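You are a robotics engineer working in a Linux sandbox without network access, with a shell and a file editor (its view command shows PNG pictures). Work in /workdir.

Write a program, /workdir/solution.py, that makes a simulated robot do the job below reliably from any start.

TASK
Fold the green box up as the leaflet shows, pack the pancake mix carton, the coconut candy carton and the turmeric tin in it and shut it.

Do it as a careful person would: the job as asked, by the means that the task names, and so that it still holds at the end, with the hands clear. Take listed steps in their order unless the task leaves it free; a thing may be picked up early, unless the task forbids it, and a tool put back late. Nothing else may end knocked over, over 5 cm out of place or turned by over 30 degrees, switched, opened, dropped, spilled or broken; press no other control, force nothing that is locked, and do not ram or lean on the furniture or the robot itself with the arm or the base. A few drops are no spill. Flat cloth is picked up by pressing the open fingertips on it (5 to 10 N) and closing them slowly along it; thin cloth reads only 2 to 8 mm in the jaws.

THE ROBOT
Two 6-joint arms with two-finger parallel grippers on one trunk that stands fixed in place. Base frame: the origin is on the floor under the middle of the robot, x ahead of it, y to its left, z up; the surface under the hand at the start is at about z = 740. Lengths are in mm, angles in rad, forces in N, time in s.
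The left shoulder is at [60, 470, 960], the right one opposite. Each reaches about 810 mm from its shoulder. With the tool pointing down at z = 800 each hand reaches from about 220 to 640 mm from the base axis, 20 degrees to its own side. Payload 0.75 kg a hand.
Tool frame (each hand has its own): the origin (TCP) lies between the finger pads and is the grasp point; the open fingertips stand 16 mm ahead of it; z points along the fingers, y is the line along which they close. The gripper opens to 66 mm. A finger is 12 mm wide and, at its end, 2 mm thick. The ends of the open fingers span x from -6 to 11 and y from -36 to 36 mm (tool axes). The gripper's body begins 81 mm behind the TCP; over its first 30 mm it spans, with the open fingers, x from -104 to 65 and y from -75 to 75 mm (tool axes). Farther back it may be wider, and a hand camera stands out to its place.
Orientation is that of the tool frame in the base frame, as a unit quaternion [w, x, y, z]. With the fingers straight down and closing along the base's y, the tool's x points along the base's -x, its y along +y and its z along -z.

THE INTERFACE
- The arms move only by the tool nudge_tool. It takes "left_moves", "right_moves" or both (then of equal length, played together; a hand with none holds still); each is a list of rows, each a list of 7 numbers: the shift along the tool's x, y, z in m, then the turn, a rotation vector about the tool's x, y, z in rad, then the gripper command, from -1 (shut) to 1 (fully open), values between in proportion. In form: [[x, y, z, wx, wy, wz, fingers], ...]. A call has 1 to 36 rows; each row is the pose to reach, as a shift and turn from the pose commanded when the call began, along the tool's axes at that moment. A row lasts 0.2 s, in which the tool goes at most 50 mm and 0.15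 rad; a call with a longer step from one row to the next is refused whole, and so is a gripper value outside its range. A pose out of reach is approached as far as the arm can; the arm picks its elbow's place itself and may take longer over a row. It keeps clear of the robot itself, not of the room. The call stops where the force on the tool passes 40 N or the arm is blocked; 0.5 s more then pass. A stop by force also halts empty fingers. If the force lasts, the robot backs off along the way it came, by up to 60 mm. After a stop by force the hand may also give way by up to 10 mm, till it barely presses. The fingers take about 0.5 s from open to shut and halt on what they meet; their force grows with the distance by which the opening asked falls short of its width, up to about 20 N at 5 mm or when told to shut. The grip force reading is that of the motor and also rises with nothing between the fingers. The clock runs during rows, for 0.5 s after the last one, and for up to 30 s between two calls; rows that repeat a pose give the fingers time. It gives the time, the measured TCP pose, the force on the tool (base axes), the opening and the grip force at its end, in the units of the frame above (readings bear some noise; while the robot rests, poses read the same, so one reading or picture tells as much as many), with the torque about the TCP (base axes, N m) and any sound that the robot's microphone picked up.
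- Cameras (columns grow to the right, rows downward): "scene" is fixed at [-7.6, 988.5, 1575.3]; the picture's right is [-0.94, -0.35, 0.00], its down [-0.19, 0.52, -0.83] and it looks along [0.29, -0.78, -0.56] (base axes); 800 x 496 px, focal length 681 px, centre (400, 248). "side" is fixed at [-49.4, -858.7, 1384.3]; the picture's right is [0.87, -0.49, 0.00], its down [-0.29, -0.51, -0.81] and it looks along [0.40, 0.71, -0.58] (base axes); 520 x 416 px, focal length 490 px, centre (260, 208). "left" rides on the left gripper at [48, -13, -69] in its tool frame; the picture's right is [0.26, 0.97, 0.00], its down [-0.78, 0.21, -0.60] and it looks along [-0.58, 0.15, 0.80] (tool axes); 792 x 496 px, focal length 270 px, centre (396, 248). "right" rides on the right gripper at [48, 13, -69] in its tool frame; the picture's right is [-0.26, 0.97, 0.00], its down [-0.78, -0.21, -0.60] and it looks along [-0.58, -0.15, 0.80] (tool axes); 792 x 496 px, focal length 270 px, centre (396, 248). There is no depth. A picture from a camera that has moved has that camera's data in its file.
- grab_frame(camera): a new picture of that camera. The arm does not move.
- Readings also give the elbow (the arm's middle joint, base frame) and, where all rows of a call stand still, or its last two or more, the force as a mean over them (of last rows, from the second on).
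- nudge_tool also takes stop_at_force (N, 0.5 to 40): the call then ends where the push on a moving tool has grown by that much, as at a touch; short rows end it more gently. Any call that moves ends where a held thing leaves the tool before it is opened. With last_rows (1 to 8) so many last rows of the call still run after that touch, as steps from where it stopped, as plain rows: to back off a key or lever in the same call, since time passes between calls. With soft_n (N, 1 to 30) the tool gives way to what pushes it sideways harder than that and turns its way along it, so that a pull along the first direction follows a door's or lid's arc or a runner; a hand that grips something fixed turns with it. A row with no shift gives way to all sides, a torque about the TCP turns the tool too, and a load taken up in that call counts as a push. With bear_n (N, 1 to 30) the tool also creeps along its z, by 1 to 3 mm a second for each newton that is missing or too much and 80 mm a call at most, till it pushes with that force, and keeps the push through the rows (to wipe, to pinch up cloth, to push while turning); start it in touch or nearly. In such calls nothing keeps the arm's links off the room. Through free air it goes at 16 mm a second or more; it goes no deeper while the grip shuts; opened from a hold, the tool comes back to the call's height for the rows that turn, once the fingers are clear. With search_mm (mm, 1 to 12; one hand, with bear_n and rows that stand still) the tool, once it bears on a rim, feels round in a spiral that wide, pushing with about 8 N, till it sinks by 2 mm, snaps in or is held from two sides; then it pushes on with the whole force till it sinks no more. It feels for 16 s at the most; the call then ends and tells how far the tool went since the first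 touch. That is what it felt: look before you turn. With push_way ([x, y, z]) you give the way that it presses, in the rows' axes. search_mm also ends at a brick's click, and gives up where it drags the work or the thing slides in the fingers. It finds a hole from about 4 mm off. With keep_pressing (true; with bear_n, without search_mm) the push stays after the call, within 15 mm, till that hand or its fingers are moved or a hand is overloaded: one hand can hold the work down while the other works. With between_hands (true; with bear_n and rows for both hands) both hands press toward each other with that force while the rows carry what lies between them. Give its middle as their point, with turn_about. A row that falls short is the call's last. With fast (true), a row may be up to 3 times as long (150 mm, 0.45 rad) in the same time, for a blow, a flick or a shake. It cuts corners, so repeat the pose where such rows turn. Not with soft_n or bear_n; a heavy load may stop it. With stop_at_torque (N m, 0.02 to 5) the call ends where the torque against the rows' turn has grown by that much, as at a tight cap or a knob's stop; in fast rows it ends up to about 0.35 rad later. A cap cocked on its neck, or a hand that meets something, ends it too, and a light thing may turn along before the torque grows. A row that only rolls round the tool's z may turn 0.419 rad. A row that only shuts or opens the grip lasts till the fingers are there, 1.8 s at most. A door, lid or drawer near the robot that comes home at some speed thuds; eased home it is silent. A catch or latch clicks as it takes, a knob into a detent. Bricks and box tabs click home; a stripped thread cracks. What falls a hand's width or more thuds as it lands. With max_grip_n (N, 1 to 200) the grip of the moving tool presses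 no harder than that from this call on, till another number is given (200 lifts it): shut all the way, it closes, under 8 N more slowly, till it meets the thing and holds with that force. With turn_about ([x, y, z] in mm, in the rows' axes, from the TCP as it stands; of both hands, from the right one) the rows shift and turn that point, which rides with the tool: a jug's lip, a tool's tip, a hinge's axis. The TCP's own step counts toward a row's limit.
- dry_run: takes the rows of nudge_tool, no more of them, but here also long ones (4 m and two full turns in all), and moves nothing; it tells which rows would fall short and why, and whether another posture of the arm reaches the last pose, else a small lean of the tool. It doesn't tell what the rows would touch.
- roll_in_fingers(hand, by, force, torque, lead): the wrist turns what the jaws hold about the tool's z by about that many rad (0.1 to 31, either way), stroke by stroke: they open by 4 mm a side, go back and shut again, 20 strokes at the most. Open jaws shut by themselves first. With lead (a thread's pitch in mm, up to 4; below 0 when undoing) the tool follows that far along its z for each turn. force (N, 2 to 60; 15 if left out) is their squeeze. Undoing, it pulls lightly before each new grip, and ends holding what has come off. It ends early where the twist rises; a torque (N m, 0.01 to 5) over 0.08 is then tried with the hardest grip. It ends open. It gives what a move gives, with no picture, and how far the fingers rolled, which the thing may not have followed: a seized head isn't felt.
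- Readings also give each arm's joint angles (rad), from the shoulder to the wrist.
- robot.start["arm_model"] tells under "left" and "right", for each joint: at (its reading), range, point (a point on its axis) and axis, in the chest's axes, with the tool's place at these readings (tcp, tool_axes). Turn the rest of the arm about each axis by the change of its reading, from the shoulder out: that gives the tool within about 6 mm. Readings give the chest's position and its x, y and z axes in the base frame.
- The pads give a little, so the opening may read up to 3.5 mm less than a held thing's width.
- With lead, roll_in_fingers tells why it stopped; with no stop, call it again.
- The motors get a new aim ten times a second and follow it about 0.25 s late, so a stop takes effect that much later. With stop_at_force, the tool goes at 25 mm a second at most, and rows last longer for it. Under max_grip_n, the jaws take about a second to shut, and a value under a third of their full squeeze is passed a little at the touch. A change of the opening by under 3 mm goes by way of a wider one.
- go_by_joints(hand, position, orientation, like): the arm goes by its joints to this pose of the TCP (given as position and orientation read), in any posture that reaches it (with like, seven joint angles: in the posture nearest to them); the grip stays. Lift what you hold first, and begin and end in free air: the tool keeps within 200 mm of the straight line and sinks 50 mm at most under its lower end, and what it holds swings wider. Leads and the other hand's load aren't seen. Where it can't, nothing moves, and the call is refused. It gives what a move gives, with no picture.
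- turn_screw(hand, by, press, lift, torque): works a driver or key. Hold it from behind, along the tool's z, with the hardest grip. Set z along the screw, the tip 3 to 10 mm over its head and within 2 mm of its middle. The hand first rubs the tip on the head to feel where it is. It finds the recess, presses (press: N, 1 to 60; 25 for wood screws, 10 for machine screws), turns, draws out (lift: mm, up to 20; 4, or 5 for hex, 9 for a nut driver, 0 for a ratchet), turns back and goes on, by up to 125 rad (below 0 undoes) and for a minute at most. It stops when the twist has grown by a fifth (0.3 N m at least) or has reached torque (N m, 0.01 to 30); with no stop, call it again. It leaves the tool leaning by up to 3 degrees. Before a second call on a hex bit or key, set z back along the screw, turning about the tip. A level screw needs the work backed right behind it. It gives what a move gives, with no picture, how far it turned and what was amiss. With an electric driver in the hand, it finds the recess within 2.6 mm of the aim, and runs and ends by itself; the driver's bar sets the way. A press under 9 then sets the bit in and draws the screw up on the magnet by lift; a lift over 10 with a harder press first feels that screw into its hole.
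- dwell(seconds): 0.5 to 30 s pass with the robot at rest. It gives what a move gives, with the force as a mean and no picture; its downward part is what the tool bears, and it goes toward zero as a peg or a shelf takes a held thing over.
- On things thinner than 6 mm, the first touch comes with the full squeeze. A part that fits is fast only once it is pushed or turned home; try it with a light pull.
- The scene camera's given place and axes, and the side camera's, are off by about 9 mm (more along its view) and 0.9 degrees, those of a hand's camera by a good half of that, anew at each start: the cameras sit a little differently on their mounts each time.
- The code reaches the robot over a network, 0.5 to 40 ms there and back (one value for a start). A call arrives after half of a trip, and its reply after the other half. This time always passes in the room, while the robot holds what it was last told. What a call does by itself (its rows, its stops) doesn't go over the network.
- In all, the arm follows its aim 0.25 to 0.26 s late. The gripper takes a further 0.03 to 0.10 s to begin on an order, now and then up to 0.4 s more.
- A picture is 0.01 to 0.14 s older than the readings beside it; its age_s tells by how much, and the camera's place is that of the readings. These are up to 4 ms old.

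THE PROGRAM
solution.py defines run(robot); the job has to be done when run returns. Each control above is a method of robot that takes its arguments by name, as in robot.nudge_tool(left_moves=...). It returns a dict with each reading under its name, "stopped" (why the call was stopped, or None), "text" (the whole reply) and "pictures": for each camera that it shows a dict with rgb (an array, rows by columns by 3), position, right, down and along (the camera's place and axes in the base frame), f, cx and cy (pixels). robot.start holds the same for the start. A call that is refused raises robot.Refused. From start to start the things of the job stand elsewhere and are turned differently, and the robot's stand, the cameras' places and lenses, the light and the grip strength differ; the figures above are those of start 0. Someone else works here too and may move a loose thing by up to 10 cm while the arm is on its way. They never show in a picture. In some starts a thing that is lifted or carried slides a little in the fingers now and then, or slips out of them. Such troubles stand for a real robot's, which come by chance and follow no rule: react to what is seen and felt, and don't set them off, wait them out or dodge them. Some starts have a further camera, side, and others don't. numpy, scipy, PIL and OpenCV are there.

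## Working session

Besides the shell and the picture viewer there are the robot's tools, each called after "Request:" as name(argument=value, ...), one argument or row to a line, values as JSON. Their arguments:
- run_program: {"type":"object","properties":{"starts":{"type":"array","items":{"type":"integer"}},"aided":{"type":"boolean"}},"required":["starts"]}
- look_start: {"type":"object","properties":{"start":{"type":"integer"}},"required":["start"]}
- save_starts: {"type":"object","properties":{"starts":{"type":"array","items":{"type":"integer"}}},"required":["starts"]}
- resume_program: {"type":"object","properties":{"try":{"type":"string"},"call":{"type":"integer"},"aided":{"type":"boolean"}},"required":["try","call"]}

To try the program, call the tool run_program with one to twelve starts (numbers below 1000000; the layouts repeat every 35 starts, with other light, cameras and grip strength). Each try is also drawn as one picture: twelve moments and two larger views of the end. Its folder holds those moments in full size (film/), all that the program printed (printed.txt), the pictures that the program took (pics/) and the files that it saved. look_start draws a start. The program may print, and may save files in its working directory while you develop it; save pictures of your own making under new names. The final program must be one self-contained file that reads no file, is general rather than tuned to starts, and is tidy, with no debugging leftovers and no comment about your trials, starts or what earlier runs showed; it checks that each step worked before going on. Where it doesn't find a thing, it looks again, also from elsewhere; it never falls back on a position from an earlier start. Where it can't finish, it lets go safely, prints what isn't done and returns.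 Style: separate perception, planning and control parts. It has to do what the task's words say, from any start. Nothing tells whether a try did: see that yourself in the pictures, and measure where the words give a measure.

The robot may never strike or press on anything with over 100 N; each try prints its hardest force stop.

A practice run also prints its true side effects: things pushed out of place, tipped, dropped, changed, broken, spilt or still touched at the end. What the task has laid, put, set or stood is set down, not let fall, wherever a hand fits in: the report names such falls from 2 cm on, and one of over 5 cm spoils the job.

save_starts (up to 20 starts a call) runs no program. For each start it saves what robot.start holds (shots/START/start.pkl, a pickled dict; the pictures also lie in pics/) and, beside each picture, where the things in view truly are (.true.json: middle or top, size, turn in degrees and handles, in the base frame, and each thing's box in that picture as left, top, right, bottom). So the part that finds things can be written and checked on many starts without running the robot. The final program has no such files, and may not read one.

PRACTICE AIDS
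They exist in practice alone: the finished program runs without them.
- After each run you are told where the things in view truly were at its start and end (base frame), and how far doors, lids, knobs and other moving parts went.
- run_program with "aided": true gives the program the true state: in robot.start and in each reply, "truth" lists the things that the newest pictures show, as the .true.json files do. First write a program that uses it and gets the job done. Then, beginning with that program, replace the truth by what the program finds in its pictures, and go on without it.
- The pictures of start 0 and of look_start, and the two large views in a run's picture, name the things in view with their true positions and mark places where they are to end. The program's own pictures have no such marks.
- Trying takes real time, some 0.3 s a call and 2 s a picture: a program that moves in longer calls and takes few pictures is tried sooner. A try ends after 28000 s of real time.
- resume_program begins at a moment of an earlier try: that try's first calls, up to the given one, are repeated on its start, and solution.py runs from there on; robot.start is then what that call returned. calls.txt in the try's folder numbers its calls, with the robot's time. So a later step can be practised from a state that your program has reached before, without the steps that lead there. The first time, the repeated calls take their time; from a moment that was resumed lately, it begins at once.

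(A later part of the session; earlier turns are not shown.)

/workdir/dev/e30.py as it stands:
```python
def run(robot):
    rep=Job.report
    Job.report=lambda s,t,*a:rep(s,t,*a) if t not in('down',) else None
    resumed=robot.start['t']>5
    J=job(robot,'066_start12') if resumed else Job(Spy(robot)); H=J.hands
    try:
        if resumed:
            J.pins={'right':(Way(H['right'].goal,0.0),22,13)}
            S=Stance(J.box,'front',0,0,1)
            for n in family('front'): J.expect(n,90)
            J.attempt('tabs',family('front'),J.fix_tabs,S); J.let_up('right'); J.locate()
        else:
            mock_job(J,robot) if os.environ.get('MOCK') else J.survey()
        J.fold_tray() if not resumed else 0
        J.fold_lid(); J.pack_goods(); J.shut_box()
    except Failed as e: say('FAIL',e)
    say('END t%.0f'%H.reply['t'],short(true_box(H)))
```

Request:
run_program(
  starts=[3,5,9,11,13,16,20,25,7],
  aided=true,
)

```text
start 3: the program ran to its end; ended at 1684 s after 1128 calls; force stops 3, the hardest at 46 N; side effects: none; picture: runs/067_start3/film.png
truly, at the start (base frame, mm): green box middle [420.0, 112.0, 741.0], turned -168.0 degrees; pancake mix carton middle [468.0, -513.0, 752.0], turned 20.0 degrees; green box inside top [420.0, 110.0, 743.0], turned -168.0 degrees; coconut candy carton middle [435.0, 426.0, 750.0], turned 11.0 degrees; turmeric tin middle [325.0, 366.0, 751.0], turned 13.0 degrees; green box inner wall middle [381.0, 290.0, 741.0], turned to -0.0 degrees (shut 90.0, open 0.0); green box wall top middle [387.0, 261.0, 741.0], turned to -0.0 degrees (shut 90.0, open 0.0); green box front wall middle [393.0, 232.0, 741.0], turned to -0.0 degrees (shut 90.0, open 0.0); green box left front ear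 middle [509.0, 257.0, 741.0], turned to -0.0 degrees (shut 90.0, open 0.0); green box right back ear middle [331.0, -33.0, 741.0], turned to 0.0 degrees (shut 90.0, open 0.0); green box right front ear middle [278.0, 206.0, 741.0], turned to -0.0 degrees (shut 90.0, open 0.0); green box right side middle [304.0, 86.0, 741.0], turned to 0.0 degrees (shut 90.0, open 0.0); green box right lid wing middle [367.0, -151.0, 741.0], turned to 0.0 degrees (shut 90.0, open 0.0); green box back wall middle [446.0, -9.0, 741.0], turned to -0.0 degrees (shut 90.0, open 0.0); green box left side middle [535.0, 137.0, 741.0], turned to 0.0 degrees (shut 90.0, open 0.0); green box lid middle [472.0, -124.0, 741.0], turned to 0.0 degrees (shut 90.0, open 0.0)
truly, at the end (base frame, mm): green box middle [380.0, 176.0, 741.0], turned -168.0 degrees; pancake mix carton middle [351.0, 154.0, 755.0], turned 101.0 degrees; green box inside top [380.0, 174.0, 743.0], turned -168.0 degrees; coconut candy carton middle [414.0, 211.0, 753.0], turned 102.0 degrees; turmeric tin middle [430.0, 135.0, 754.0], turned 31.0 degrees; green box wall top middle [361.0, 267.0, 795.0], turned to 87.1 degrees (shut 90.0, open 0.0); green box front wall middle [360.0, 271.0, 768.0], turned to 89.5 degrees (shut 90.0, open 0.0); green box inner wall middle [361.0, 264.0, 769.0], turned to 92.1 degrees (shut 90.0, open 0.0); green box right side middle [291.0, 157.0, 768.0], turned to 91.4 degrees (shut 90.0, open 0.0); green box left side middle [469.0, 195.0, 768.0], turned to 91.4 degrees (shut 90.0, open 0.0); green box lid flap middle [424.0, -27.0, 950.0], turned to 60.0 degrees (shut 90.0, open 0.0); green box right back ear middle [340.0, 72.0, 767.0], turned to 89.9 degrees (shut 90.0, open 0.0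); green box left back ear middle [460.0, 98.0, 767.0], turned to 89.8 degrees (shut 90.0, open 0.0); green box right lid wing middle [332.0, -3.0, 861.0], turned to 98.2 degrees (shut 90.0, open 0.0); green box back wall middle [405.0, 58.0, 754.0], turned to 27.0 degrees (shut 90.0, open 0.0); green box left lid wing middle [496.0, 32.0, 861.0], turned to 100.4 degrees (shut 90.0, open 0.0)
truly, parts that move: green box inner wall turns from 90 (shut) to 0 (open) degrees: -0 at the start, -0.1 to 109.6 on the way, 92.1 at the end; green box wall top turns from 90 (shut) to 0 (open) degrees: -0 at the start, -0 to 97.1 on the way, 87.1 at the end; green box front wall turns from 90 (shut) to 0 (open) degrees: -0 at the start, -0.1 to 90.6 on the way, 89.5 at the end; green box left front ear turns from 90 (shut) to 0 (open) degrees: -0 at the start, -54.5 to 152.2 on the way, 89.6 at the end; green box right back ear turns from 90 (shut) to 0 (open) degrees: 0 at the start, -51.6 to 158.8 on the way, 89.9 at the end; green box right front ear turns from 90 (shut) to 0 (open) degrees: -0 at the start, -50.5 to 153.4 on the way, 89.6 at the end; green box right side turns from 90 (shut) to 0 (open) degrees: 0 at the start, 0 to 152.8 on the way, 91.4 at the end; green box right lid wing turns from 90 (shut) to 0 (open) degrees: 0 at the start, 0 to 166.4 on the way, 98.2 at the end
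FAIL shutting the box did not work
END t1684 front=90 top=87 inner=92 back=27 lid=38 flap=60 ns=91 nfe=90 nbe=90 nw=98 fs=91 ffe=90 fbe=90 fw=100

start 5: the program ran to its end; ended at 1288 s after 876 calls; force stops 0; side effects: none; picture: runs/067_start5/film.png
truly, at the start (base frame, mm): green box middle [364.0, 50.0, 741.0], turned 176.0 degrees; pancake mix carton middle [433.0, -427.0, 752.0], turned -94.0 degrees; green box inside top [364.0, 48.0, 743.0], turned 176.0 degrees; coconut candy carton middle [317.0, 367.0, 750.0], turned 100.0 degrees; turmeric tin middle [559.0, 310.0, 751.0], turned 131.0 degrees; green box inner wall middle [375.0, 232.0, 741.0], turned to -0.0 degrees (shut 90.0, open 0.0); green box wall top middle [373.0, 203.0, 741.0], turned to -0.0 degrees (shut 90.0, open 0.0); green box back wall middle [356.0, -73.0, 741.0], turned to -0.0 degrees (shut 90.0, open 0.0); green box lid middle [349.0, -191.0, 741.0], turned to 0.0 degrees (shut 90.0, open 0.0); green box front wall middle [371.0, 173.0, 741.0], turned to -0.0 degrees (shut 90.0, open 0.0); green box right back ear middle [238.0, -65.0, 741.0], turned to 0.0 degrees (shut 90.0, open 0.0); green box right lid wing middle [241.0, -188.0, 741.0], turned to 0.0 degrees (shut 90.0, open 0.0); green box left front ear middle [489.0, 165.0, 741.0], turned to -0.0 degrees (shut 90.0, open 0.0); green box left back ear middle [474.0, -80.0, 741.0], turned to 0.0 degrees (shut 90.0, open 0.0); green box left lid wing middle [456.0, -201.0, 741.0], turned to 0.0 degrees (shut 90.0, open 0.0); green box right front ear middle [253.0, 179.0, 741.0], turned to -0.0 degrees (shut 90.0, open 0.0)
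truly, at the end (base frame, mm): green box middle [395.0, 141.0, 741.0], turned -171.0 degrees; pancake mix carton middle [361.0, 129.0, 755.0], turned 97.0 degrees; green box inside top [395.0, 140.0, 743.0], turned -171.0 degrees; coconut candy carton middle [431.0, 174.0, 753.0], turned 98.0 degrees; turmeric tin middle [438.0, 97.0, 754.0], turned 146.0 degrees; green box wall top middle [380.0, 234.0, 795.0], turned to 88.7 degrees (shut 90.0, open 0.0); green box front wall middle [379.0, 237.0, 768.0], turned to 89.5 degrees (shut 90.0, open 0.0); green box inner wall middle [380.0, 230.0, 769.0], turned to 90.5 degrees (shut 90.0, open 0.0); green box lid flap middle [435.0, -110.0, 926.0], turned to 59.2 degrees (shut 90.0, open 0.0); green box right side middle [305.0, 127.0, 768.0], turned to 91.4 degrees (shut 90.0, open 0.0); green box left side middle [484.0, 156.0, 768.0], turned to 91.4 degrees (shut 90.0, open 0.0); green box right lid wing middle [341.0, -59.0, 851.0], turned to 97.8 degrees (shut 90.0, open 0.0); green box lid middle [427.0, -59.0, 835.0], turned to 23.7 degrees (shut 90.0, open 0.0); green box right back ear middle [349.0, 40.0, 767.0], turned to 89.8 degrees (shut 90.0, open 0.0); green box left back ear middle [470.0, 58.0, 767.0], turned to 88.4 degrees (shut 90.0, open 0.0); green box left lid wing middle [506.0, -33.0, 851.0], turned to 101.3 degrees (shut 90.0, open 0.0)
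truly, parts that move: green box inner wall turns from 90 (shut) to 0 (open) degrees: -0 at the start, -0 to 110.4 on the way, 90.5 at the end; green box wall top turns from 90 (shut) to 0 (open) degrees: -0 at the start, -0 to 98.3 on the way, 88.7 at the end; green box back wall turns from 90 (shut) to 0 (open) degrees: -0 at the start, -2.1 to 63.6 on the way, 26.4 at the end; green box lid turns from 90 (shut) to 0 (open) degrees: 0 at the start, -0.2 to 78.6 on the way, 23.7 at the end; green box front wall turns from 90 (shut) to 0 (open) degrees: -0 at the start, -0.1 to 90.6 on the way, 89.5 at the end; green box right back ear turns from 90 (shut) to 0 (open) degrees: 0 at the start, -56.8 to 158.7 on the way, 89.8 at the end; green box right lid wing turns from 90 (shut) to 0 (open) degrees: 0 at the start, 0 to 165.6 on the way, 97.8 at the end; green box left front ear turns from 90 (shut) to 0 (open) degrees: -0 at the start, -53.6 to 153 on the way, 89.6 at the end
FAIL shutting the box did not work
END t1288 front=90 top=89 inner=90 back=26 lid=24 flap=59 ns=91 nfe=90 nbe=90 nw=98 fs=91 ffe=90 fbe=88 fw=101

start 9: the program ran to its end; ended at 1421 s after 960 calls; force stops 1, the hardest at 44 N; side effects: none; picture: runs/067_start9/film.png
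truly, at the start (base frame, mm): green box middle [332.0, 31.0, 741.0], turned 144.0 degrees; pancake mix carton middle [544.0, -431.0, 752.0], turned -118.0 degrees; green box inside top [331.0, 29.0, 743.0], turned 144.0 degrees; coconut candy carton middle [399.0, 324.0, 750.0], turned -102.0 degrees; turmeric tin middle [314.0, 377.0, 751.0], turned 150.0 degrees; green box inner wall middle [438.0, 179.0, 741.0], turned to -0.0 degrees (shut 90.0, open 0.0); green box wall top middle [421.0, 155.0, 741.0], turned to -0.0 degrees (shut 90.0, open 0.0); green box front wall middle [404.0, 131.0, 741.0], turned to -0.0 degrees (shut 90.0, open 0.0); green box right front ear middle [307.0, 199.0, 741.0], turned to -0.0 degrees (shut 90.0, open 0.0); green box left front ear middle [499.0, 62.0, 741.0], turned to -0.0 degrees (shut 90.0, open 0.0); green box right side middle [236.0, 99.0, 741.0], turned to 0.0 degrees (shut 90.0, open 0.0); green box back wall middle [260.0, -70.0, 741.0], turned to -0.0 degrees (shut 90.0, open 0.0); leaflet middle [650.0, 23.0, 873.0], turned -94.0 degrees; green box left back ear middle [356.0, -138.0, 741.0], turned to 0.0 degrees (shut 90.0, open 0.0); green box left side middle [428.0, -38.0, 741.0], turned to -0.0 degrees (shut 90.0, open 0.0); green box lid middle [191.0, -166.0, 741.0], turned to -0.0 degrees (shut 90.0, open 0.0)
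truly, at the end (base frame, mm): green box middle [382.0, 146.0, 741.0], turned -171.0 degrees; pancake mix carton middle [350.0, 151.0, 755.0], turned -87.0 degrees; green box inside top [383.0, 145.0, 743.0], turned -171.0 degrees; coconut candy carton middle [420.0, 189.0, 753.0], turned 98.0 degrees; turmeric tin middle [430.0, 113.0, 754.0], turned 157.0 degrees; green box wall top middle [368.0, 239.0, 795.0], turned to 86.8 degrees (shut 90.0, open 0.0); green box front wall middle [368.0, 242.0, 768.0], turned to 89.5 degrees (shut 90.0, open 0.0); green box inner wall middle [369.0, 235.0, 769.0], turned to 92.4 degrees (shut 90.0, open 0.0); green box right side middle [293.0, 133.0, 768.0], turned to 91.4 degrees (shut 90.0, open 0.0); green box left side middle [472.0, 160.0, 768.0], turned to 91.4 degrees (shut 90.0, open 0.0); green box lid flap middle [404.0, 4.0, 969.0], turned to 16.9 degrees (shut 90.0, open 0.0); green box right lid wing middle [318.0, 8.0, 860.0], turned to 97.2 degrees (shut 90.0, open 0.0); green box right back ear middle [336.0, 44.0, 767.0], turned to 89.3 degrees (shut 90.0, open 0.0); green box left lid wing middle [483.0, 33.0, 860.0], turned to 102.1 degrees (shut 90.0, open 0.0); green box left back ear middle [457.0, 63.0, 767.0], turned to 88.7 degrees (shut 90.0, open 0.0); green box lid middle [405.0, 1.0, 856.0], turned to 62.6 degrees (shut 90.0, open 0.0)
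truly, parts that move: green box inner wall turns from 90 (shut) to 0 (open) degrees: -0 at the start, -0 to 109.1 on the way, 92.4 at the end; green box wall top turns from 90 (shut) to 0 (open) degrees: -0 at the start, -0 to 97.7 on the way, 86.8 at the end; green box front wall turns from 90 (shut) to 0 (open) degrees: -0 at the start, -0.1 to 90.5 on the way, 89.5 at the end; green box right front ear turns from 90 (shut) to 0 (open) degrees: -0 at the start, -50.5 to 153.9 on the way, 89.6 at the end; green box left front ear turns from 90 (shut) to 0 (open) degrees: -0 at the start, -57 to 152.2 on the way, 89.6 at the end; green box right side turns from 90 (shut) to 0 (open) degrees: 0 at the start, 0 to 153.8 on the way, 91.4 at the end; green box back wall turns from 90 (shut) to 0 (open) degrees: -0 at the start, -1.9 to 52.5 on the way, 25.6 at the end; green box left back ear turns from 90 (shut) to 0 (open) degrees: 0 at the start, -49.7 to 156.3 on the way, 88.7 at the end
FAIL shutting the box did not work
END t1420 front=90 top=87 inner=92 back=26 lid=63 flap=17 ns=91 nfe=90 nbe=89 nw=97 fs=91 ffe=90 fbe=89 fw=102

start 11: the program ran to its end; ended at 1374 s after 1036 calls; force stops 0; side effects: none; picture: runs/067_start11/film.png
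truly, at the start (base frame, mm): green box middle [495.0, 30.0, 741.0], turned 173.0 degrees; pancake mix carton middle [516.0, -467.0, 752.0], turned -68.0 degrees; green box inside top [495.0, 28.0, 743.0], turned 173.0 degrees; coconut candy carton middle [593.0, 405.0, 750.0], turned -107.0 degrees; turmeric tin middle [488.0, 431.0, 751.0], turned -15.0 degrees; green box right back ear middle [362.0, -77.0, 741.0], turned to 0.0 degrees (shut 90.0, open 0.0); green box right lid wing middle [357.0, -199.0, 741.0], turned to 0.0 degrees (shut 90.0, open 0.0); green box right front ear middle [393.0, 166.0, 741.0], turned to -0.0 degrees (shut 90.0, open 0.0); green box back wall middle [479.0, -92.0, 741.0], turned to -0.0 degrees (shut 90.0, open 0.0); green box inner wall middle [518.0, 211.0, 741.0], turned to -0.0 degrees (shut 90.0, open 0.0); green box right side middle [378.0, 45.0, 741.0], turned to 0.0 degrees (shut 90.0, open 0.0); green box wall top middle [514.0, 182.0, 741.0], turned to -0.0 degrees (shut 90.0, open 0.0); green box lid middle [465.0, -209.0, 741.0], turned to 0.0 degrees (shut 90.0, open 0.0); green box front wall middle [510.0, 152.0, 741.0], turned to -0.0 degrees (shut 90.0, open 0.0); green box lid flap middle [450.0, -322.0, 741.0], turned to 0.0 degrees (shut 90.0, open 0.0); green box left back ear middle [597.0, -106.0, 741.0], turned to 0.0 degrees (shut 90.0, open 0.0)
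truly, at the end (base frame, mm): green box middle [375.0, 25.0, 741.0], turned 161.0 degrees; pancake mix carton middle [516.0, -463.0, 752.0], turned -1.0 degrees; green box inside top [374.0, 24.0, 743.0], turned 161.0 degrees; coconut candy carton middle [593.0, 405.0, 750.0], turned -107.0 degrees; turmeric tin middle [488.0, 431.0, 751.0], turned -15.0 degrees; green box lid flap middle [258.0, -310.0, 741.0], turned to -0.0 degrees (shut 90.0, open 0.0); green box left lid wing middle [396.0, -241.0, 742.0], turned to 0.1 degrees (shut 90.0, open 0.0); green box right front ear middle [299.0, 172.0, 759.0], turned to 44.4 degrees (shut 90.0, open 0.0); green box lid middle [295.0, -203.0, 742.0], turned to -0.1 degrees (shut 90.0, open 0.0); green box inner wall middle [435.0, 198.0, 742.0], turned to -0.1 degrees (shut 90.0, open 0.0); green box wall top middle [425.0, 170.0, 742.0], turned to 0.1 degrees (shut 90.0, open 0.0); green box front wall middle [415.0, 142.0, 742.0], turned to 0.5 degrees (shut 90.0, open 0.0); green box right lid wing middle [192.0, -170.0, 742.0], turned to -0.0 degrees (shut 90.0, open 0.0); green box left back ear middle [432.0, -122.0, 768.0], turned to -23.5 degrees (shut 90.0, open 0.0); green box back wall middle [334.0, -91.0, 742.0], turned to 0.0 degrees (shut 90.0, open 0.0); green box left front ear middle [513.0, 103.0, 768.0], turned to -28.9 degrees (shut 90.0, open 0.0)
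truly, parts that move: green box right back ear turns from 90 (shut) to 0 (open) degrees: 0 at the start, -0.1 to 0.1 on the way, -0.1 at the end; green box right lid wing turns from 90 (shut) to 0 (open) degrees: 0 at the start, 0 to 0.1 on the way, -0 at the end; green box right front ear turns from 90 (shut) to 0 (open) degrees: -0 at the start, -0 to 78.2 on the way, 44.4 at the end; green box back wall turns from 90 (shut) to 0 (open) degrees: -0 at the start, -0 to 0.3 on the way, 0 at the end; green box inner wall turns from 90 (shut) to 0 (open) degrees: -0 at the start, -0.1 to -0 on the way, -0.1 at the end; green box right side turns from 90 (shut) to 0 (open) degrees: 0 at the start, -5.8 to 7.9 on the way, -5.5 at the end; green box wall top turns from 90 (shut) to 0 (open) degrees: -0 at the start, -0 to 0.4 on the way, 0.1 at the end; green box lid turns from 90 (shut) to 0 (open) degrees: 0 at the start, -0.3 to 0 on the way, -0.1 at the end
FAIL folding the near side did not work
END t1374 ns=-6 nfe=44 fs=91 ffe=-29 fbe=-24

start 13: the program ran to its end; ended at 924 s after 611 calls; force stops 3, the hardest at 51 N; side effects: none; picture: runs/067_start13/film.png
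truly, at the start (base frame, mm): green box middle [448.0, 80.0, 741.0], turned 179.0 degrees; pancake mix carton middle [529.0, -398.0, 752.0], turned -151.0 degrees; green box inside top [448.0, 78.0, 743.0], turned 179.0 degrees; coconut candy carton middle [477.0, 421.0, 750.0], turned 116.0 degrees; turmeric tin middle [354.0, 388.0, 751.0], turned 96.0 degrees; green box right back ear middle [329.0, -41.0, 741.0], turned to 0.0 degrees (shut 90.0, open 0.0); green box right lid wing middle [338.0, -164.0, 741.0], turned to 0.0 degrees (shut 90.0, open 0.0); green box back wall middle [447.0, -43.0, 741.0], turned to -0.0 degrees (shut 90.0, open 0.0); green box lid middle [446.0, -161.0, 741.0], turned to 0.0 degrees (shut 90.0, open 0.0); green box right side middle [330.0, 81.0, 741.0], turned to 0.0 degrees (shut 90.0, open 0.0); green box inner wall middle [450.0, 262.0, 741.0], turned to -0.0 degrees (shut 90.0, open 0.0); green box wall top middle [450.0, 233.0, 741.0], turned to -0.0 degrees (shut 90.0, open 0.0); green box lid flap middle [445.0, -275.0, 741.0], turned to 0.0 degrees (shut 90.0, open 0.0); green box left back ear middle [565.0, -44.0, 741.0], turned to 0.0 degrees (shut 90.0, open 0.0); green box left lid wing middle [554.0, -166.0, 741.0], turned to 0.0 degrees (shut 90.0, open 0.0); green box front wall middle [450.0, 203.0, 741.0], turned to -0.0 degrees (shut 90.0, open 0.0)
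truly, at the end (base frame, mm): green box middle [385.0, -5.0, 741.0], turned 177.0 degrees; pancake mix carton middle [518.0, -443.0, 752.0], turned 179.0 degrees; green box inside top [385.0, -6.0, 743.0], turned 177.0 degrees; coconut candy carton middle [482.0, 416.0, 750.0], turned -180.0 degrees; turmeric tin middle [345.0, 436.0, 751.0], turned 96.0 degrees; green box lid flap middle [369.0, -359.0, 742.0], turned to 0.0 degrees (shut 90.0, open 0.0); green box lid middle [374.0, -246.0, 741.0], turned to 0.0 degrees (shut 90.0, open 0.0); green box right lid wing middle [266.0, -244.0, 742.0], turned to 0.0 degrees (shut 90.0, open 0.0); green box left lid wing middle [482.0, -254.0, 742.0], turned to 0.1 degrees (shut 90.0, open 0.0); green box wall top middle [391.0, 126.0, 787.0], turned to 17.7 degrees (shut 90.0, open 0.0); green box inner wall middle [390.0, 107.0, 807.0], turned to 69.9 degrees (shut 90.0, open 0.0); green box front wall middle [390.0, 108.0, 763.0], turned to 52.0 degrees (shut 90.0, open 0.0); green box right front ear middle [328.0, 92.0, 767.0], turned to 88.6 degrees (shut 90.0, open 0.0); green box back wall middle [379.0, -128.0, 741.0], turned to -0.0 degrees (shut 90.0, open 0.0); green box right back ear middle [320.0, -95.0, 767.0], turned to 89.7 degrees (shut 90.0, open 0.0); green box left back ear middle [449.0, -101.0, 773.0], turned to 88.9 degrees (shut 90.0, open 0.0)
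truly, parts that move: green box right back ear turns from 90 (shut) to 0 (open) degrees: 0 at the start, -55.8 to 159.5 on the way, 89.7 at the end; green box right lid wing turns from 90 (shut) to 0 (open) degrees: 0 at the start, 0 to 0.1 on the way, 0 at the end; green box back wall turns from 90 (shut) to 0 (open) degrees: -0 at the start, -0.1 to 0.4 on the way, -0 at the end; green box lid turns from 90 (shut) to 0 (open) degrees: 0 at the start, -0.3 to 0 on the way, 0 at the end; green box right side turns from 90 (shut) to 0 (open) degrees: 0 at the start, 0 to 153.9 on the way, 91.8 at the end; green box inner wall turns from 90 (shut) to 0 (open) degrees: -0 at the start, -0 to 120.8 on the way, 69.9 at the end; green box wall top turns from 90 (shut) to 0 (open) degrees: -0 at the start, -2.4 to 61.8 on the way, 17.7 at the end; green box lid flap turns from 90 (shut) to 0 (open) degrees: 0 at the start, 0 to 0 on the way, 0 at the end
FAIL folding the front wall did not work
END t924 front=52 top=18 inner=70 ns=92 nfe=89 nbe=90 fs=78 ffe=88 fbe=89

start 16: the program ran to its end; ended at 1439 s after 992 calls; force stops 0; side effects: none; picture: runs/067_start16/film.png
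truly, at the start (base frame, mm): green box middle [367.0, 43.0, 741.0], turned 145.0 degrees; pancake mix carton middle [363.0, -446.0, 752.0], turned 31.0 degrees; green box inside top [366.0, 42.0, 743.0], turned 145.0 degrees; coconut candy carton middle [503.0, 320.0, 750.0], turned -37.0 degrees; turmeric tin middle [397.0, 313.0, 751.0], turned 121.0 degrees; green box right front ear middle [341.0, 211.0, 741.0], turned to -0.0 degrees (shut 90.0, open 0.0); green box back wall middle [297.0, -58.0, 741.0], turned to -0.0 degrees (shut 90.0, open 0.0); green box lid middle [229.0, -154.0, 741.0], turned to 0.0 degrees (shut 90.0, open 0.0); green box wall top middle [455.0, 169.0, 741.0], turned to -0.0 degrees (shut 90.0, open 0.0); green box front wall middle [438.0, 145.0, 741.0], turned to -0.0 degrees (shut 90.0, open 0.0); green box right back ear middle [200.0, 10.0, 741.0], turned to 0.0 degrees (shut 90.0, open 0.0); green box inner wall middle [472.0, 193.0, 741.0], turned to -0.0 degrees (shut 90.0, open 0.0); green box left back ear middle [394.0, -125.0, 741.0], turned to 0.0 degrees (shut 90.0, open 0.0); green box right side middle [270.0, 111.0, 741.0], turned to 0.0 degrees (shut 90.0, open 0.0); green box right lid wing middle [139.0, -96.0, 741.0], turned to 0.0 degrees (shut 90.0, open 0.0); green box left lid wing middle [316.0, -219.0, 741.0], turned to 0.0 degrees (shut 90.0, open 0.0)
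truly, at the end (base frame, mm): green box middle [383.0, 155.0, 741.0], turned -172.0 degrees; pancake mix carton middle [355.0, 137.0, 755.0], turned 97.0 degrees; green box inside top [383.0, 153.0, 743.0], turned -172.0 degrees; coconut candy carton middle [422.0, 186.0, 753.0], turned -82.0 degrees; turmeric tin middle [430.0, 109.0, 754.0], turned 126.0 degrees; green box wall top middle [369.0, 247.0, 795.0], turned to 86.7 degrees (shut 90.0, open 0.0); green box front wall middle [369.0, 250.0, 768.0], turned to 89.5 degrees (shut 90.0, open 0.0); green box inner wall middle [370.0, 243.0, 769.0], turned to 92.5 degrees (shut 90.0, open 0.0); green box right side middle [293.0, 142.0, 768.0], turned to 91.4 degrees (shut 90.0, open 0.0); green box left side middle [473.0, 168.0, 768.0], turned to 90.8 degrees (shut 90.0, open 0.0); green box lid flap middle [412.0, -46.0, 953.0], turned to 60.2 degrees (shut 90.0, open 0.0); green box right lid wing middle [322.0, -18.0, 863.0], turned to 97.5 degrees (shut 90.0, open 0.0); green box lid middle [408.0, -23.0, 852.0], turned to 36.8 degrees (shut 90.0, open 0.0); green box right back ear middle [335.0, 53.0, 767.0], turned to 88.9 degrees (shut 90.0, open 0.0); green box left back ear middle [457.0, 70.0, 768.0], turned to 88.3 degrees (shut 90.0, open 0.0); green box back wall middle [400.0, 36.0, 755.0], turned to 29.5 degrees (shut 90.0, open 0.0)
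truly, parts that move: green box right front ear turns from 90 (shut) to 0 (open) degrees: -0 at the start, -52.9 to 154.2 on the way, 89.6 at the end; green box back wall turns from 90 (shut) to 0 (open) degrees: -0 at the start, -2 to 64.9 on the way, 29.5 at the end; green box lid turns from 90 (shut) to 0 (open) degrees: 0 at the start, -0.2 to 78.9 on the way, 36.8 at the end; green box wall top turns from 90 (shut) to 0 (open) degrees: -0 at the start, -0.7 to 98.2 on the way, 86.7 at the end; green box front wall turns from 90 (shut) to 0 (open) degrees: -0 at the start, -0.1 to 90.8 on the way, 89.5 at the end; green box right back ear turns from 90 (shut) to 0 (open) degrees: 0 at the start, -60 to 154.2 on the way, 88.9 at the end; green box inner wall turns from 90 (shut) to 0 (open) degrees: -0 at the start, -0.6 to 109.4 on the way, 92.5 at the end; green box left back ear turns from 90 (shut) to 0 (open) degrees: 0 at the start, -53 to 153.4 on the way, 88.3 at the end
FAIL shutting the box did not work
END t1438 front=90 top=87 inner=92 back=30 lid=37 flap=60 ns=91 nfe=90 nbe=89 nw=98 fs=91 ffe=90 fbe=88 fw=102

start 20: the program ran to its end; ended at 1360 s after 946 calls; force stops 0; side effects: none; picture: runs/067_start20/film.png
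truly, at the start (base frame, mm): green box middle [425.0, 4.0, 741.0], turned 149.0 degrees; pancake mix carton middle [398.0, -441.0, 752.0], turned 137.0 degrees; green box inside top [424.0, 3.0, 743.0], turned 149.0 degrees; coconut candy carton middle [481.0, 448.0, 750.0], turned -55.0 degrees; turmeric tin middle [324.0, 377.0, 751.0], turned 142.0 degrees; green box right back ear middle [260.0, -39.0, 741.0], turned to 0.0 degrees (shut 90.0, open 0.0); green box back wall middle [361.0, -101.0, 741.0], turned to -0.0 degrees (shut 90.0, open 0.0); green box right front ear middle [387.0, 170.0, 741.0], turned to -0.0 degrees (shut 90.0, open 0.0); green box right lid wing middle [205.0, -149.0, 741.0], turned to 0.0 degrees (shut 90.0, open 0.0); green box lid middle [299.0, -202.0, 741.0], turned to 0.0 degrees (shut 90.0, open 0.0); green box right side middle [323.0, 66.0, 741.0], turned to 0.0 degrees (shut 90.0, open 0.0); green box left back ear middle [462.0, -162.0, 741.0], turned to 0.0 degrees (shut 90.0, open 0.0); green box wall top middle [504.0, 135.0, 741.0], turned to -0.0 degrees (shut 90.0, open 0.0); green box inner wall middle [519.0, 160.0, 741.0], turned to -0.0 degrees (shut 90.0, open 0.0); green box front wall middle [488.0, 110.0, 741.0], turned to -0.0 degrees (shut 90.0, open 0.0); green box left lid wing middle [390.0, -261.0, 741.0], turned to 0.0 degrees (shut 90.0, open 0.0)
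truly, at the end (base frame, mm): green box middle [365.0, 199.0, 741.0], turned -163.0 degrees; pancake mix carton middle [334.0, 182.0, 755.0], turned 107.0 degrees; green box inside top [365.0, 198.0, 743.0], turned -163.0 degrees; coconut candy carton middle [394.0, 240.0, 753.0], turned -72.0 degrees; turmeric tin middle [418.0, 166.0, 754.0], turned 157.0 degrees; green box wall top middle [338.0, 289.0, 795.0], turned to 86.9 degrees (shut 90.0, open 0.0); green box front wall middle [337.0, 292.0, 768.0], turned to 89.5 degrees (shut 90.0, open 0.0); green box inner wall middle [339.0, 285.0, 769.0], turned to 92.3 degrees (shut 90.0, open 0.0); green box left side middle [452.0, 226.0, 768.0], turned to 91.4 degrees (shut 90.0, open 0.0); green box right side middle [278.0, 173.0, 768.0], turned to 91.4 degrees (shut 90.0, open 0.0); green box left back ear middle [451.0, 127.0, 767.0], turned to 88.0 degrees (shut 90.0, open 0.0); green box right back ear middle [333.0, 92.0, 767.0], turned to 88.8 degrees (shut 90.0, open 0.0); green box left lid wing middle [493.0, 63.0, 853.0], turned to 100.6 degrees (shut 90.0, open 0.0); green box lid flap middle [426.0, -2.0, 942.0], turned to 60.2 degrees (shut 90.0, open 0.0); green box back wall middle [400.0, 83.0, 750.0], turned to 17.8 degrees (shut 90.0, open 0.0); green box right lid wing middle [332.0, 14.0, 853.0], turned to 96.6 degrees (shut 90.0, open 0.0)
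truly, parts that move: green box right back ear turns from 90 (shut) to 0 (open) degrees: 0 at the start, -54.5 to 153.8 on the way, 88.8 at the end; green box back wall turns from 90 (shut) to 0 (open) degrees: -0 at the start, -1.9 to 59.9 on the way, 17.8 at the end; green box right front ear turns from 90 (shut) to 0 (open) degrees: -0 at the start, -50.8 to 153 on the way, 89.6 at the end; green box right lid wing turns from 90 (shut) to 0 (open) degrees: 0 at the start, 0 to 163.3 on the way, 96.6 at the end; green box lid turns from 90 (shut) to 0 (open) degrees: 0 at the start, -0.3 to 104.6 on the way, 47.5 at the end; green box right side turns from 90 (shut) to 0 (open) degrees: 0 at the start, 0 to 153.6 on the way, 91.4 at the end; green box left back ear turns from 90 (shut) to 0 (open) degrees: 0 at the start, -51.4 to 152.9 on the way, 88 at the end; green box wall top turns from 90 (shut) to 0 (open) degrees: -0 at the start, -0 to 97.5 on the way, 86.9 at the end
FAIL shutting the box did not work
END t1360 front=90 top=87 inner=92 back=18 lid=48 flap=60 ns=91 nfe=90 nbe=89 nw=97 fs=91 ffe=90 fbe=88 fw=101

start 25: the program ran to its end; ended at 1389 s after 940 calls; force stops 1, the hardest at 45 N; side effects: none; picture: runs/067_start25/film.png
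truly, at the start (base frame, mm): green box middle [373.0, -59.0, 741.0], turned 165.0 degrees; pancake mix carton middle [463.0, -484.0, 752.0], turned -158.0 degrees; green box inside top [372.0, -60.0, 743.0], turned 165.0 degrees; coconut candy carton middle [448.0, 234.0, 750.0], turned 4.0 degrees; turmeric tin middle [314.0, 267.0, 751.0], turned -145.0 degrees; green box back wall middle [340.0, -177.0, 741.0], turned to -0.0 degrees (shut 90.0, open 0.0); green box left back ear middle [454.0, -208.0, 741.0], turned to 0.0 degrees (shut 90.0, open 0.0); green box right front ear middle [292.0, 91.0, 741.0], turned to -0.0 degrees (shut 90.0, open 0.0); green box wall top middle [413.0, 89.0, 741.0], turned to -0.0 degrees (shut 90.0, open 0.0); green box lid middle [308.0, -291.0, 741.0], turned to 0.0 degrees (shut 90.0, open 0.0); green box inner wall middle [421.0, 117.0, 741.0], turned to -0.0 degrees (shut 90.0, open 0.0); green box front wall middle [405.0, 60.0, 741.0], turned to -0.0 degrees (shut 90.0, open 0.0); green box left lid wing middle [411.0, -323.0, 741.0], turned to 0.0 degrees (shut 90.0, open 0.0); green box right back ear middle [226.0, -145.0, 741.0], turned to 0.0 degrees (shut 90.0, open 0.0); green box left side middle [486.0, -90.0, 741.0], turned to 0.0 degrees (shut 90.0, open 0.0); green box right side middle [259.0, -27.0, 741.0], turned to 0.0 degrees (shut 90.0, open 0.0)
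truly, at the end (base frame, mm): green box middle [391.0, 139.0, 741.0], turned -169.0 degrees; pancake mix carton middle [361.0, 127.0, 755.0], turned -81.0 degrees; green box inside top [391.0, 137.0, 743.0], turned -169.0 degrees; coconut candy carton middle [429.0, 177.0, 753.0], turned 101.0 degrees; turmeric tin middle [444.0, 102.0, 754.0], turned -135.0 degrees; green box wall top middle [373.0, 231.0, 795.0], turned to 87.8 degrees (shut 90.0, open 0.0); green box front wall middle [373.0, 234.0, 768.0], turned to 89.5 degrees (shut 90.0, open 0.0); green box inner wall middle [374.0, 227.0, 769.0], turned to 91.5 degrees (shut 90.0, open 0.0); green box lid flap middle [438.0, -110.0, 928.0], turned to 59.9 degrees (shut 90.0, open 0.0); green box right side middle [301.0, 122.0, 768.0], turned to 91.4 degrees (shut 90.0, open 0.0); green box right lid wing middle [343.0, -62.0, 853.0], turned to 98.4 degrees (shut 90.0, open 0.0); green box left side middle [480.0, 156.0, 768.0], turned to 91.4 degrees (shut 90.0, open 0.0); green box lid middle [428.0, -60.0, 837.0], turned to 22.4 degrees (shut 90.0, open 0.0); green box right back ear middle [348.0, 35.0, 767.0], turned to 89.1 degrees (shut 90.0, open 0.0); green box left lid wing middle [508.0, -31.0, 853.0], turned to 100.3 degrees (shut 90.0, open 0.0); green box left back ear middle [469.0, 58.0, 767.0], turned to 89.7 degrees (shut 90.0, open 0.0)
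truly, parts that move: green box back wall turns from 90 (shut) to 0 (open) degrees: -0 at the start, -2.1 to 66.8 on the way, 27.8 at the end; green box left back ear turns from 90 (shut) to 0 (open) degrees: 0 at the start, -51.5 to 157.1 on the way, 89.7 at the end; green box right front ear turns from 90 (shut) to 0 (open) degrees: -0 at the start, -51.2 to 152 on the way, 89.6 at the end; green box wall top turns from 90 (shut) to 0 (open) degrees: -0 at the start, -0 to 97 on the way, 87.8 at the end; green box lid turns from 90 (shut) to 0 (open) degrees: 0 at the start, -0.2 to 79.1 on the way, 22.4 at the end; green box inner wall turns from 90 (shut) to 0 (open) degrees: -0 at the start, -0 to 109.7 on the way, 91.5 at the end; green box front wall turns from 90 (shut) to 0 (open) degrees: -0 at the start, -0.1 to 90.5 on the way, 89.5 at the end; green box left lid wing turns from 90 (shut) to 0 (open) degrees: 0 at the start, 0 to 170.5 on the way, 100.3 at the end
FAIL shutting the box did not work
END t1389 front=90 top=88 inner=92 back=28 lid=22 flap=60 ns=91 nfe=90 nbe=89 nw=98 fs=91 ffe=90 fbe=90 fw=100

start 7: the program ran to its end; ended at 1359 s after 968 calls; force stops 1, the hardest at 40 N; side effects: none; picture: runs/067_start7/film.png
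truly, at the start (base frame, mm): green box middle [452.0, 101.0, 741.0], turned -176.0 degrees; pancake mix carton middle [520.0, -404.0, 752.0], turned -113.0 degrees; green box inside top [453.0, 99.0, 743.0], turned -176.0 degrees; coconut candy carton middle [541.0, 428.0, 750.0], turned -63.0 degrees; turmeric tin middle [312.0, 407.0, 751.0], turned 28.0 degrees; green box inner wall middle [440.0, 283.0, 741.0], turned to -0.0 degrees (shut 90.0, open 0.0); green box wall top middle [442.0, 254.0, 741.0], turned to -0.0 degrees (shut 90.0, open 0.0); green box right front ear middle [326.0, 215.0, 741.0], turned to -0.0 degrees (shut 90.0, open 0.0); green box front wall middle [444.0, 224.0, 741.0], turned to -0.0 degrees (shut 90.0, open 0.0); green box right side middle [335.0, 93.0, 741.0], turned to 0.0 degrees (shut 90.0, open 0.0); green box right back ear middle [343.0, -29.0, 741.0], turned to 0.0 degrees (shut 90.0, open 0.0); green box left front ear middle [562.0, 231.0, 741.0], turned to -0.0 degrees (shut 90.0, open 0.0); green box right lid wing middle [361.0, -151.0, 741.0], turned to 0.0 degrees (shut 90.0, open 0.0); green box back wall middle [461.0, -22.0, 741.0], turned to -0.0 degrees (shut 90.0, open 0.0); green box left side middle [570.0, 109.0, 741.0], turned to 0.0 degrees (shut 90.0, open 0.0); green box lid middle [469.0, -140.0, 741.0], turned to 0.0 degrees (shut 90.0, open 0.0)
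truly, at the end (base frame, mm): green box middle [380.0, 15.0, 742.0], turned 172.0 degrees; pancake mix carton middle [509.0, -435.0, 752.0], turned 179.0 degrees; green box inside top [380.0, 13.0, 743.0], turned 172.0 degrees; coconut candy carton middle [541.0, 428.0, 750.0], turned -63.0 degrees; turmeric tin middle [312.0, 407.0, 751.0], turned 28.0 degrees; green box lid flap middle [330.0, -336.0, 741.0], turned to 0.0 degrees (shut 90.0, open 0.0); green box lid middle [346.0, -224.0, 741.0], turned to 0.0 degrees (shut 90.0, open 0.0); green box right lid wing middle [238.0, -212.0, 741.0], turned to -0.0 degrees (shut 90.0, open 0.0); green box left lid wing middle [452.0, -243.0, 742.0], turned to 0.3 degrees (shut 90.0, open 0.0); green box inner wall middle [406.0, 196.0, 742.0], turned to -0.1 degrees (shut 90.0, open 0.0); green box right front ear middle [279.0, 144.0, 763.0], turned to 47.3 degrees (shut 90.0, open 0.0); green box wall top middle [402.0, 167.0, 742.0], turned to 0.3 degrees (shut 90.0, open 0.0); green box front wall middle [397.0, 137.0, 742.0], turned to 0.2 degrees (shut 90.0, open 0.0); green box left back ear middle [461.0, -120.0, 767.0], turned to -9.9 degrees (shut 90.0, open 0.0); green box back wall middle [362.0, -107.0, 742.0], turned to -0.0 degrees (shut 90.0, open 0.0); green box right back ear middle [246.0, -90.0, 742.0], turned to -0.1 degrees (shut 90.0, open 0.0)
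truly, parts that move: green box inner wall turns from 90 (shut) to 0 (open) degrees: -0 at the start, -0.1 to -0 on the way, -0.1 at the end; green box wall top turns from 90 (shut) to 0 (open) degrees: -0 at the start, -0 to 0.7 on the way, 0.3 at the end; green box right front ear turns from 90 (shut) to 0 (open) degrees: -0 at the start, -0 to 83.1 on the way, 47.3 at the end; green box front wall turns from 90 (shut) to 0 (open) degrees: -0 at the start, -0.1 to 0.9 on the way, 0.2 at the end; green box right side turns from 90 (shut) to 0 (open) degrees: 0 at the start, -10.6 to 10.2 on the way, 0.1 at the end; green box right back ear turns from 90 (shut) to 0 (open) degrees: 0 at the start, -0.1 to 0.2 on the way, -0.1 at the end; green box left front ear turns from 90 (shut) to 0 (open) degrees: -0 at the start, -21.9 to 0.1 on the way, -8.7 at the end; green box right lid wing turns from 90 (shut) to 0 (open) degrees: 0 at the start, 0 to 0.1 on the way, -0 at the end
FAIL folding the near side did not work
END t1359 nfe=47 fs=85 ffe=-9 fbe=-10
```

Request:
resume_program(
  try="066_start12",
  call=357,
  aided=true,
)

```text
start 12: the program ran to its end; ended at 1288 s after 508 calls; force stops 0; side effects: none; picture: runs/068_start12/film.png
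truly, at the start (base frame, mm): green box middle [459.0, 78.0, 741.0], turned -175.0 degrees; pancake mix carton middle [408.0, -432.0, 752.0], turned -172.0 degrees; green box inside top [459.0, 76.0, 743.0], turned -175.0 degrees; coconut candy carton middle [631.0, 349.0, 750.0], turned -27.0 degrees; turmeric tin middle [300.0, 374.0, 751.0], turned -114.0 degrees; green box right back ear middle [353.0, -55.0, 741.0], turned to 0.0 degrees (shut 90.0, open 0.0); green box right lid wing middle [374.0, -176.0, 741.0], turned to 0.0 degrees (shut 90.0, open 0.0); green box back wall middle [470.0, -45.0, 741.0], turned to -0.0 degrees (shut 90.0, open 0.0); green box right front ear middle [330.0, 189.0, 741.0], turned to -0.0 degrees (shut 90.0, open 0.0); green box right side middle [341.0, 67.0, 741.0], turned to 0.0 degrees (shut 90.0, open 0.0); green box lid middle [481.0, -162.0, 741.0], turned to 0.0 degrees (shut 90.0, open 0.0); green box inner wall middle [441.0, 260.0, 741.0], turned to -0.0 degrees (shut 90.0, open 0.0); green box wall top middle [444.0, 230.0, 741.0], turned to -0.0 degrees (shut 90.0, open 0.0); green box front wall middle [447.0, 201.0, 741.0], turned to -0.0 degrees (shut 90.0, open 0.0); green box lid flap middle [492.0, -275.0, 741.0], turned to 0.0 degrees (shut 90.0, open 0.0); green box left back ear middle [588.0, -33.0, 741.0], turned to 0.0 degrees (shut 90.0, open 0.0)
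truly, at the end (base frame, mm): green box middle [385.0, 149.0, 741.0], turned -170.0 degrees; pancake mix carton middle [354.0, 132.0, 755.0], turned 100.0 degrees; green box inside top [386.0, 147.0, 743.0], turned -170.0 degrees; coconut candy carton middle [421.0, 185.0, 753.0], turned -81.0 degrees; turmeric tin middle [431.0, 108.0, 754.0], turned -89.0 degrees; green box wall top middle [369.0, 241.0, 795.0], turned to 89.0 degrees (shut 90.0, open 0.0); green box front wall middle [368.0, 244.0, 768.0], turned to 89.5 degrees (shut 90.0, open 0.0); green box lid flap middle [430.0, -99.0, 928.0], turned to 59.1 degrees (shut 90.0, open 0.0); green box right side middle [296.0, 133.0, 768.0], turned to 91.4 degrees (shut 90.0, open 0.0); green box left side middle [475.0, 165.0, 768.0], turned to 91.4 degrees (shut 90.0, open 0.0); green box right lid wing middle [336.0, -51.0, 852.0], turned to 97.8 degrees (shut 90.0, open 0.0); green box lid middle [421.0, -50.0, 836.0], turned to 24.8 degrees (shut 90.0, open 0.0); green box right back ear middle [341.0, 46.0, 767.0], turned to 90.1 degrees (shut 90.0, open 0.0); green box left back ear middle [462.0, 68.0, 767.0], turned to 89.4 degrees (shut 90.0, open 0.0); green box left lid wing middle [501.0, -21.0, 852.0], turned to 99.9 degrees (shut 90.0, open 0.0); green box back wall middle [407.0, 30.0, 753.0], turned to 26.4 degrees (shut 90.0, open 0.0)
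truly, parts that move: green box right back ear turns from 90 (shut) to 0 (open) degrees: 0 at the start, -55.6 to 158.7 on the way, 90.1 at the end; green box right lid wing turns from 90 (shut) to 0 (open) degrees: 0 at the start, -0.3 to 165.6 on the way, 97.8 at the end; green box back wall turns from 90 (shut) to 0 (open) degrees: -0 at the start, -2 to 61.7 on the way, 26.4 at the end; green box right front ear turns from 90 (shut) to 0 (open) degrees: -0 at the start, -50.1 to 151.7 on the way, 89.6 at the end; green box right side turns from 90 (shut) to 0 (open) degrees: 0 at the start, 0 to 153.9 on the way, 91.4 at the end; green box lid turns from 90 (shut) to 0 (open) degrees: 0 at the start, -0.2 to 78.7 on the way, 24.8 at the end; green box inner wall turns from 90 (shut) to 0 (open) degrees: -0 at the start, -0 to 110.1 on the way, 90.2 at the end; green box wall top turns from 90 (shut) to 0 (open) degrees: -0 at the start, -0 to 96.9 on the way, 89 at the end
FAIL shutting the box did not work
END t1288 front=90 top=89 inner=90 back=26 lid=25 flap=59 ns=91 nfe=90 nbe=90 nw=98 fs=91 ffe=90 fbe=89 fw=100
```

```bash
cd /workdir; ps aux | grep -E "mock|mem" | grep -v grep | head; tail -3 tmp/mem.log; ls runs | tail -15; wc -l src/*.py dev/common_dev.py dev/e30.py; grep -lE "FAIL|Trouble|Error" tmp/lay_*.txt | wc -l; ls tmp/lay_*.txt | wc -l
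```

```text
01:50:16 380 1 0.92
01:50:46 429 1 1.14
01:51:16 396 1 0.69
066_start13
066_start20
066_start25
066_start3
066_start7
067_start11
067_start13
067_start16
067_start20
067_start25
067_start3
067_start5
067_start7
067_start9
068_start12
   320 src/a_model.py
   442 src/b_perception.py
   605 src/c_planning.py
   223 src/d_control.py
   754 src/e_job.py
   178 dev/common_dev.py
    17 dev/e30.py
  2539 total
1
35
```

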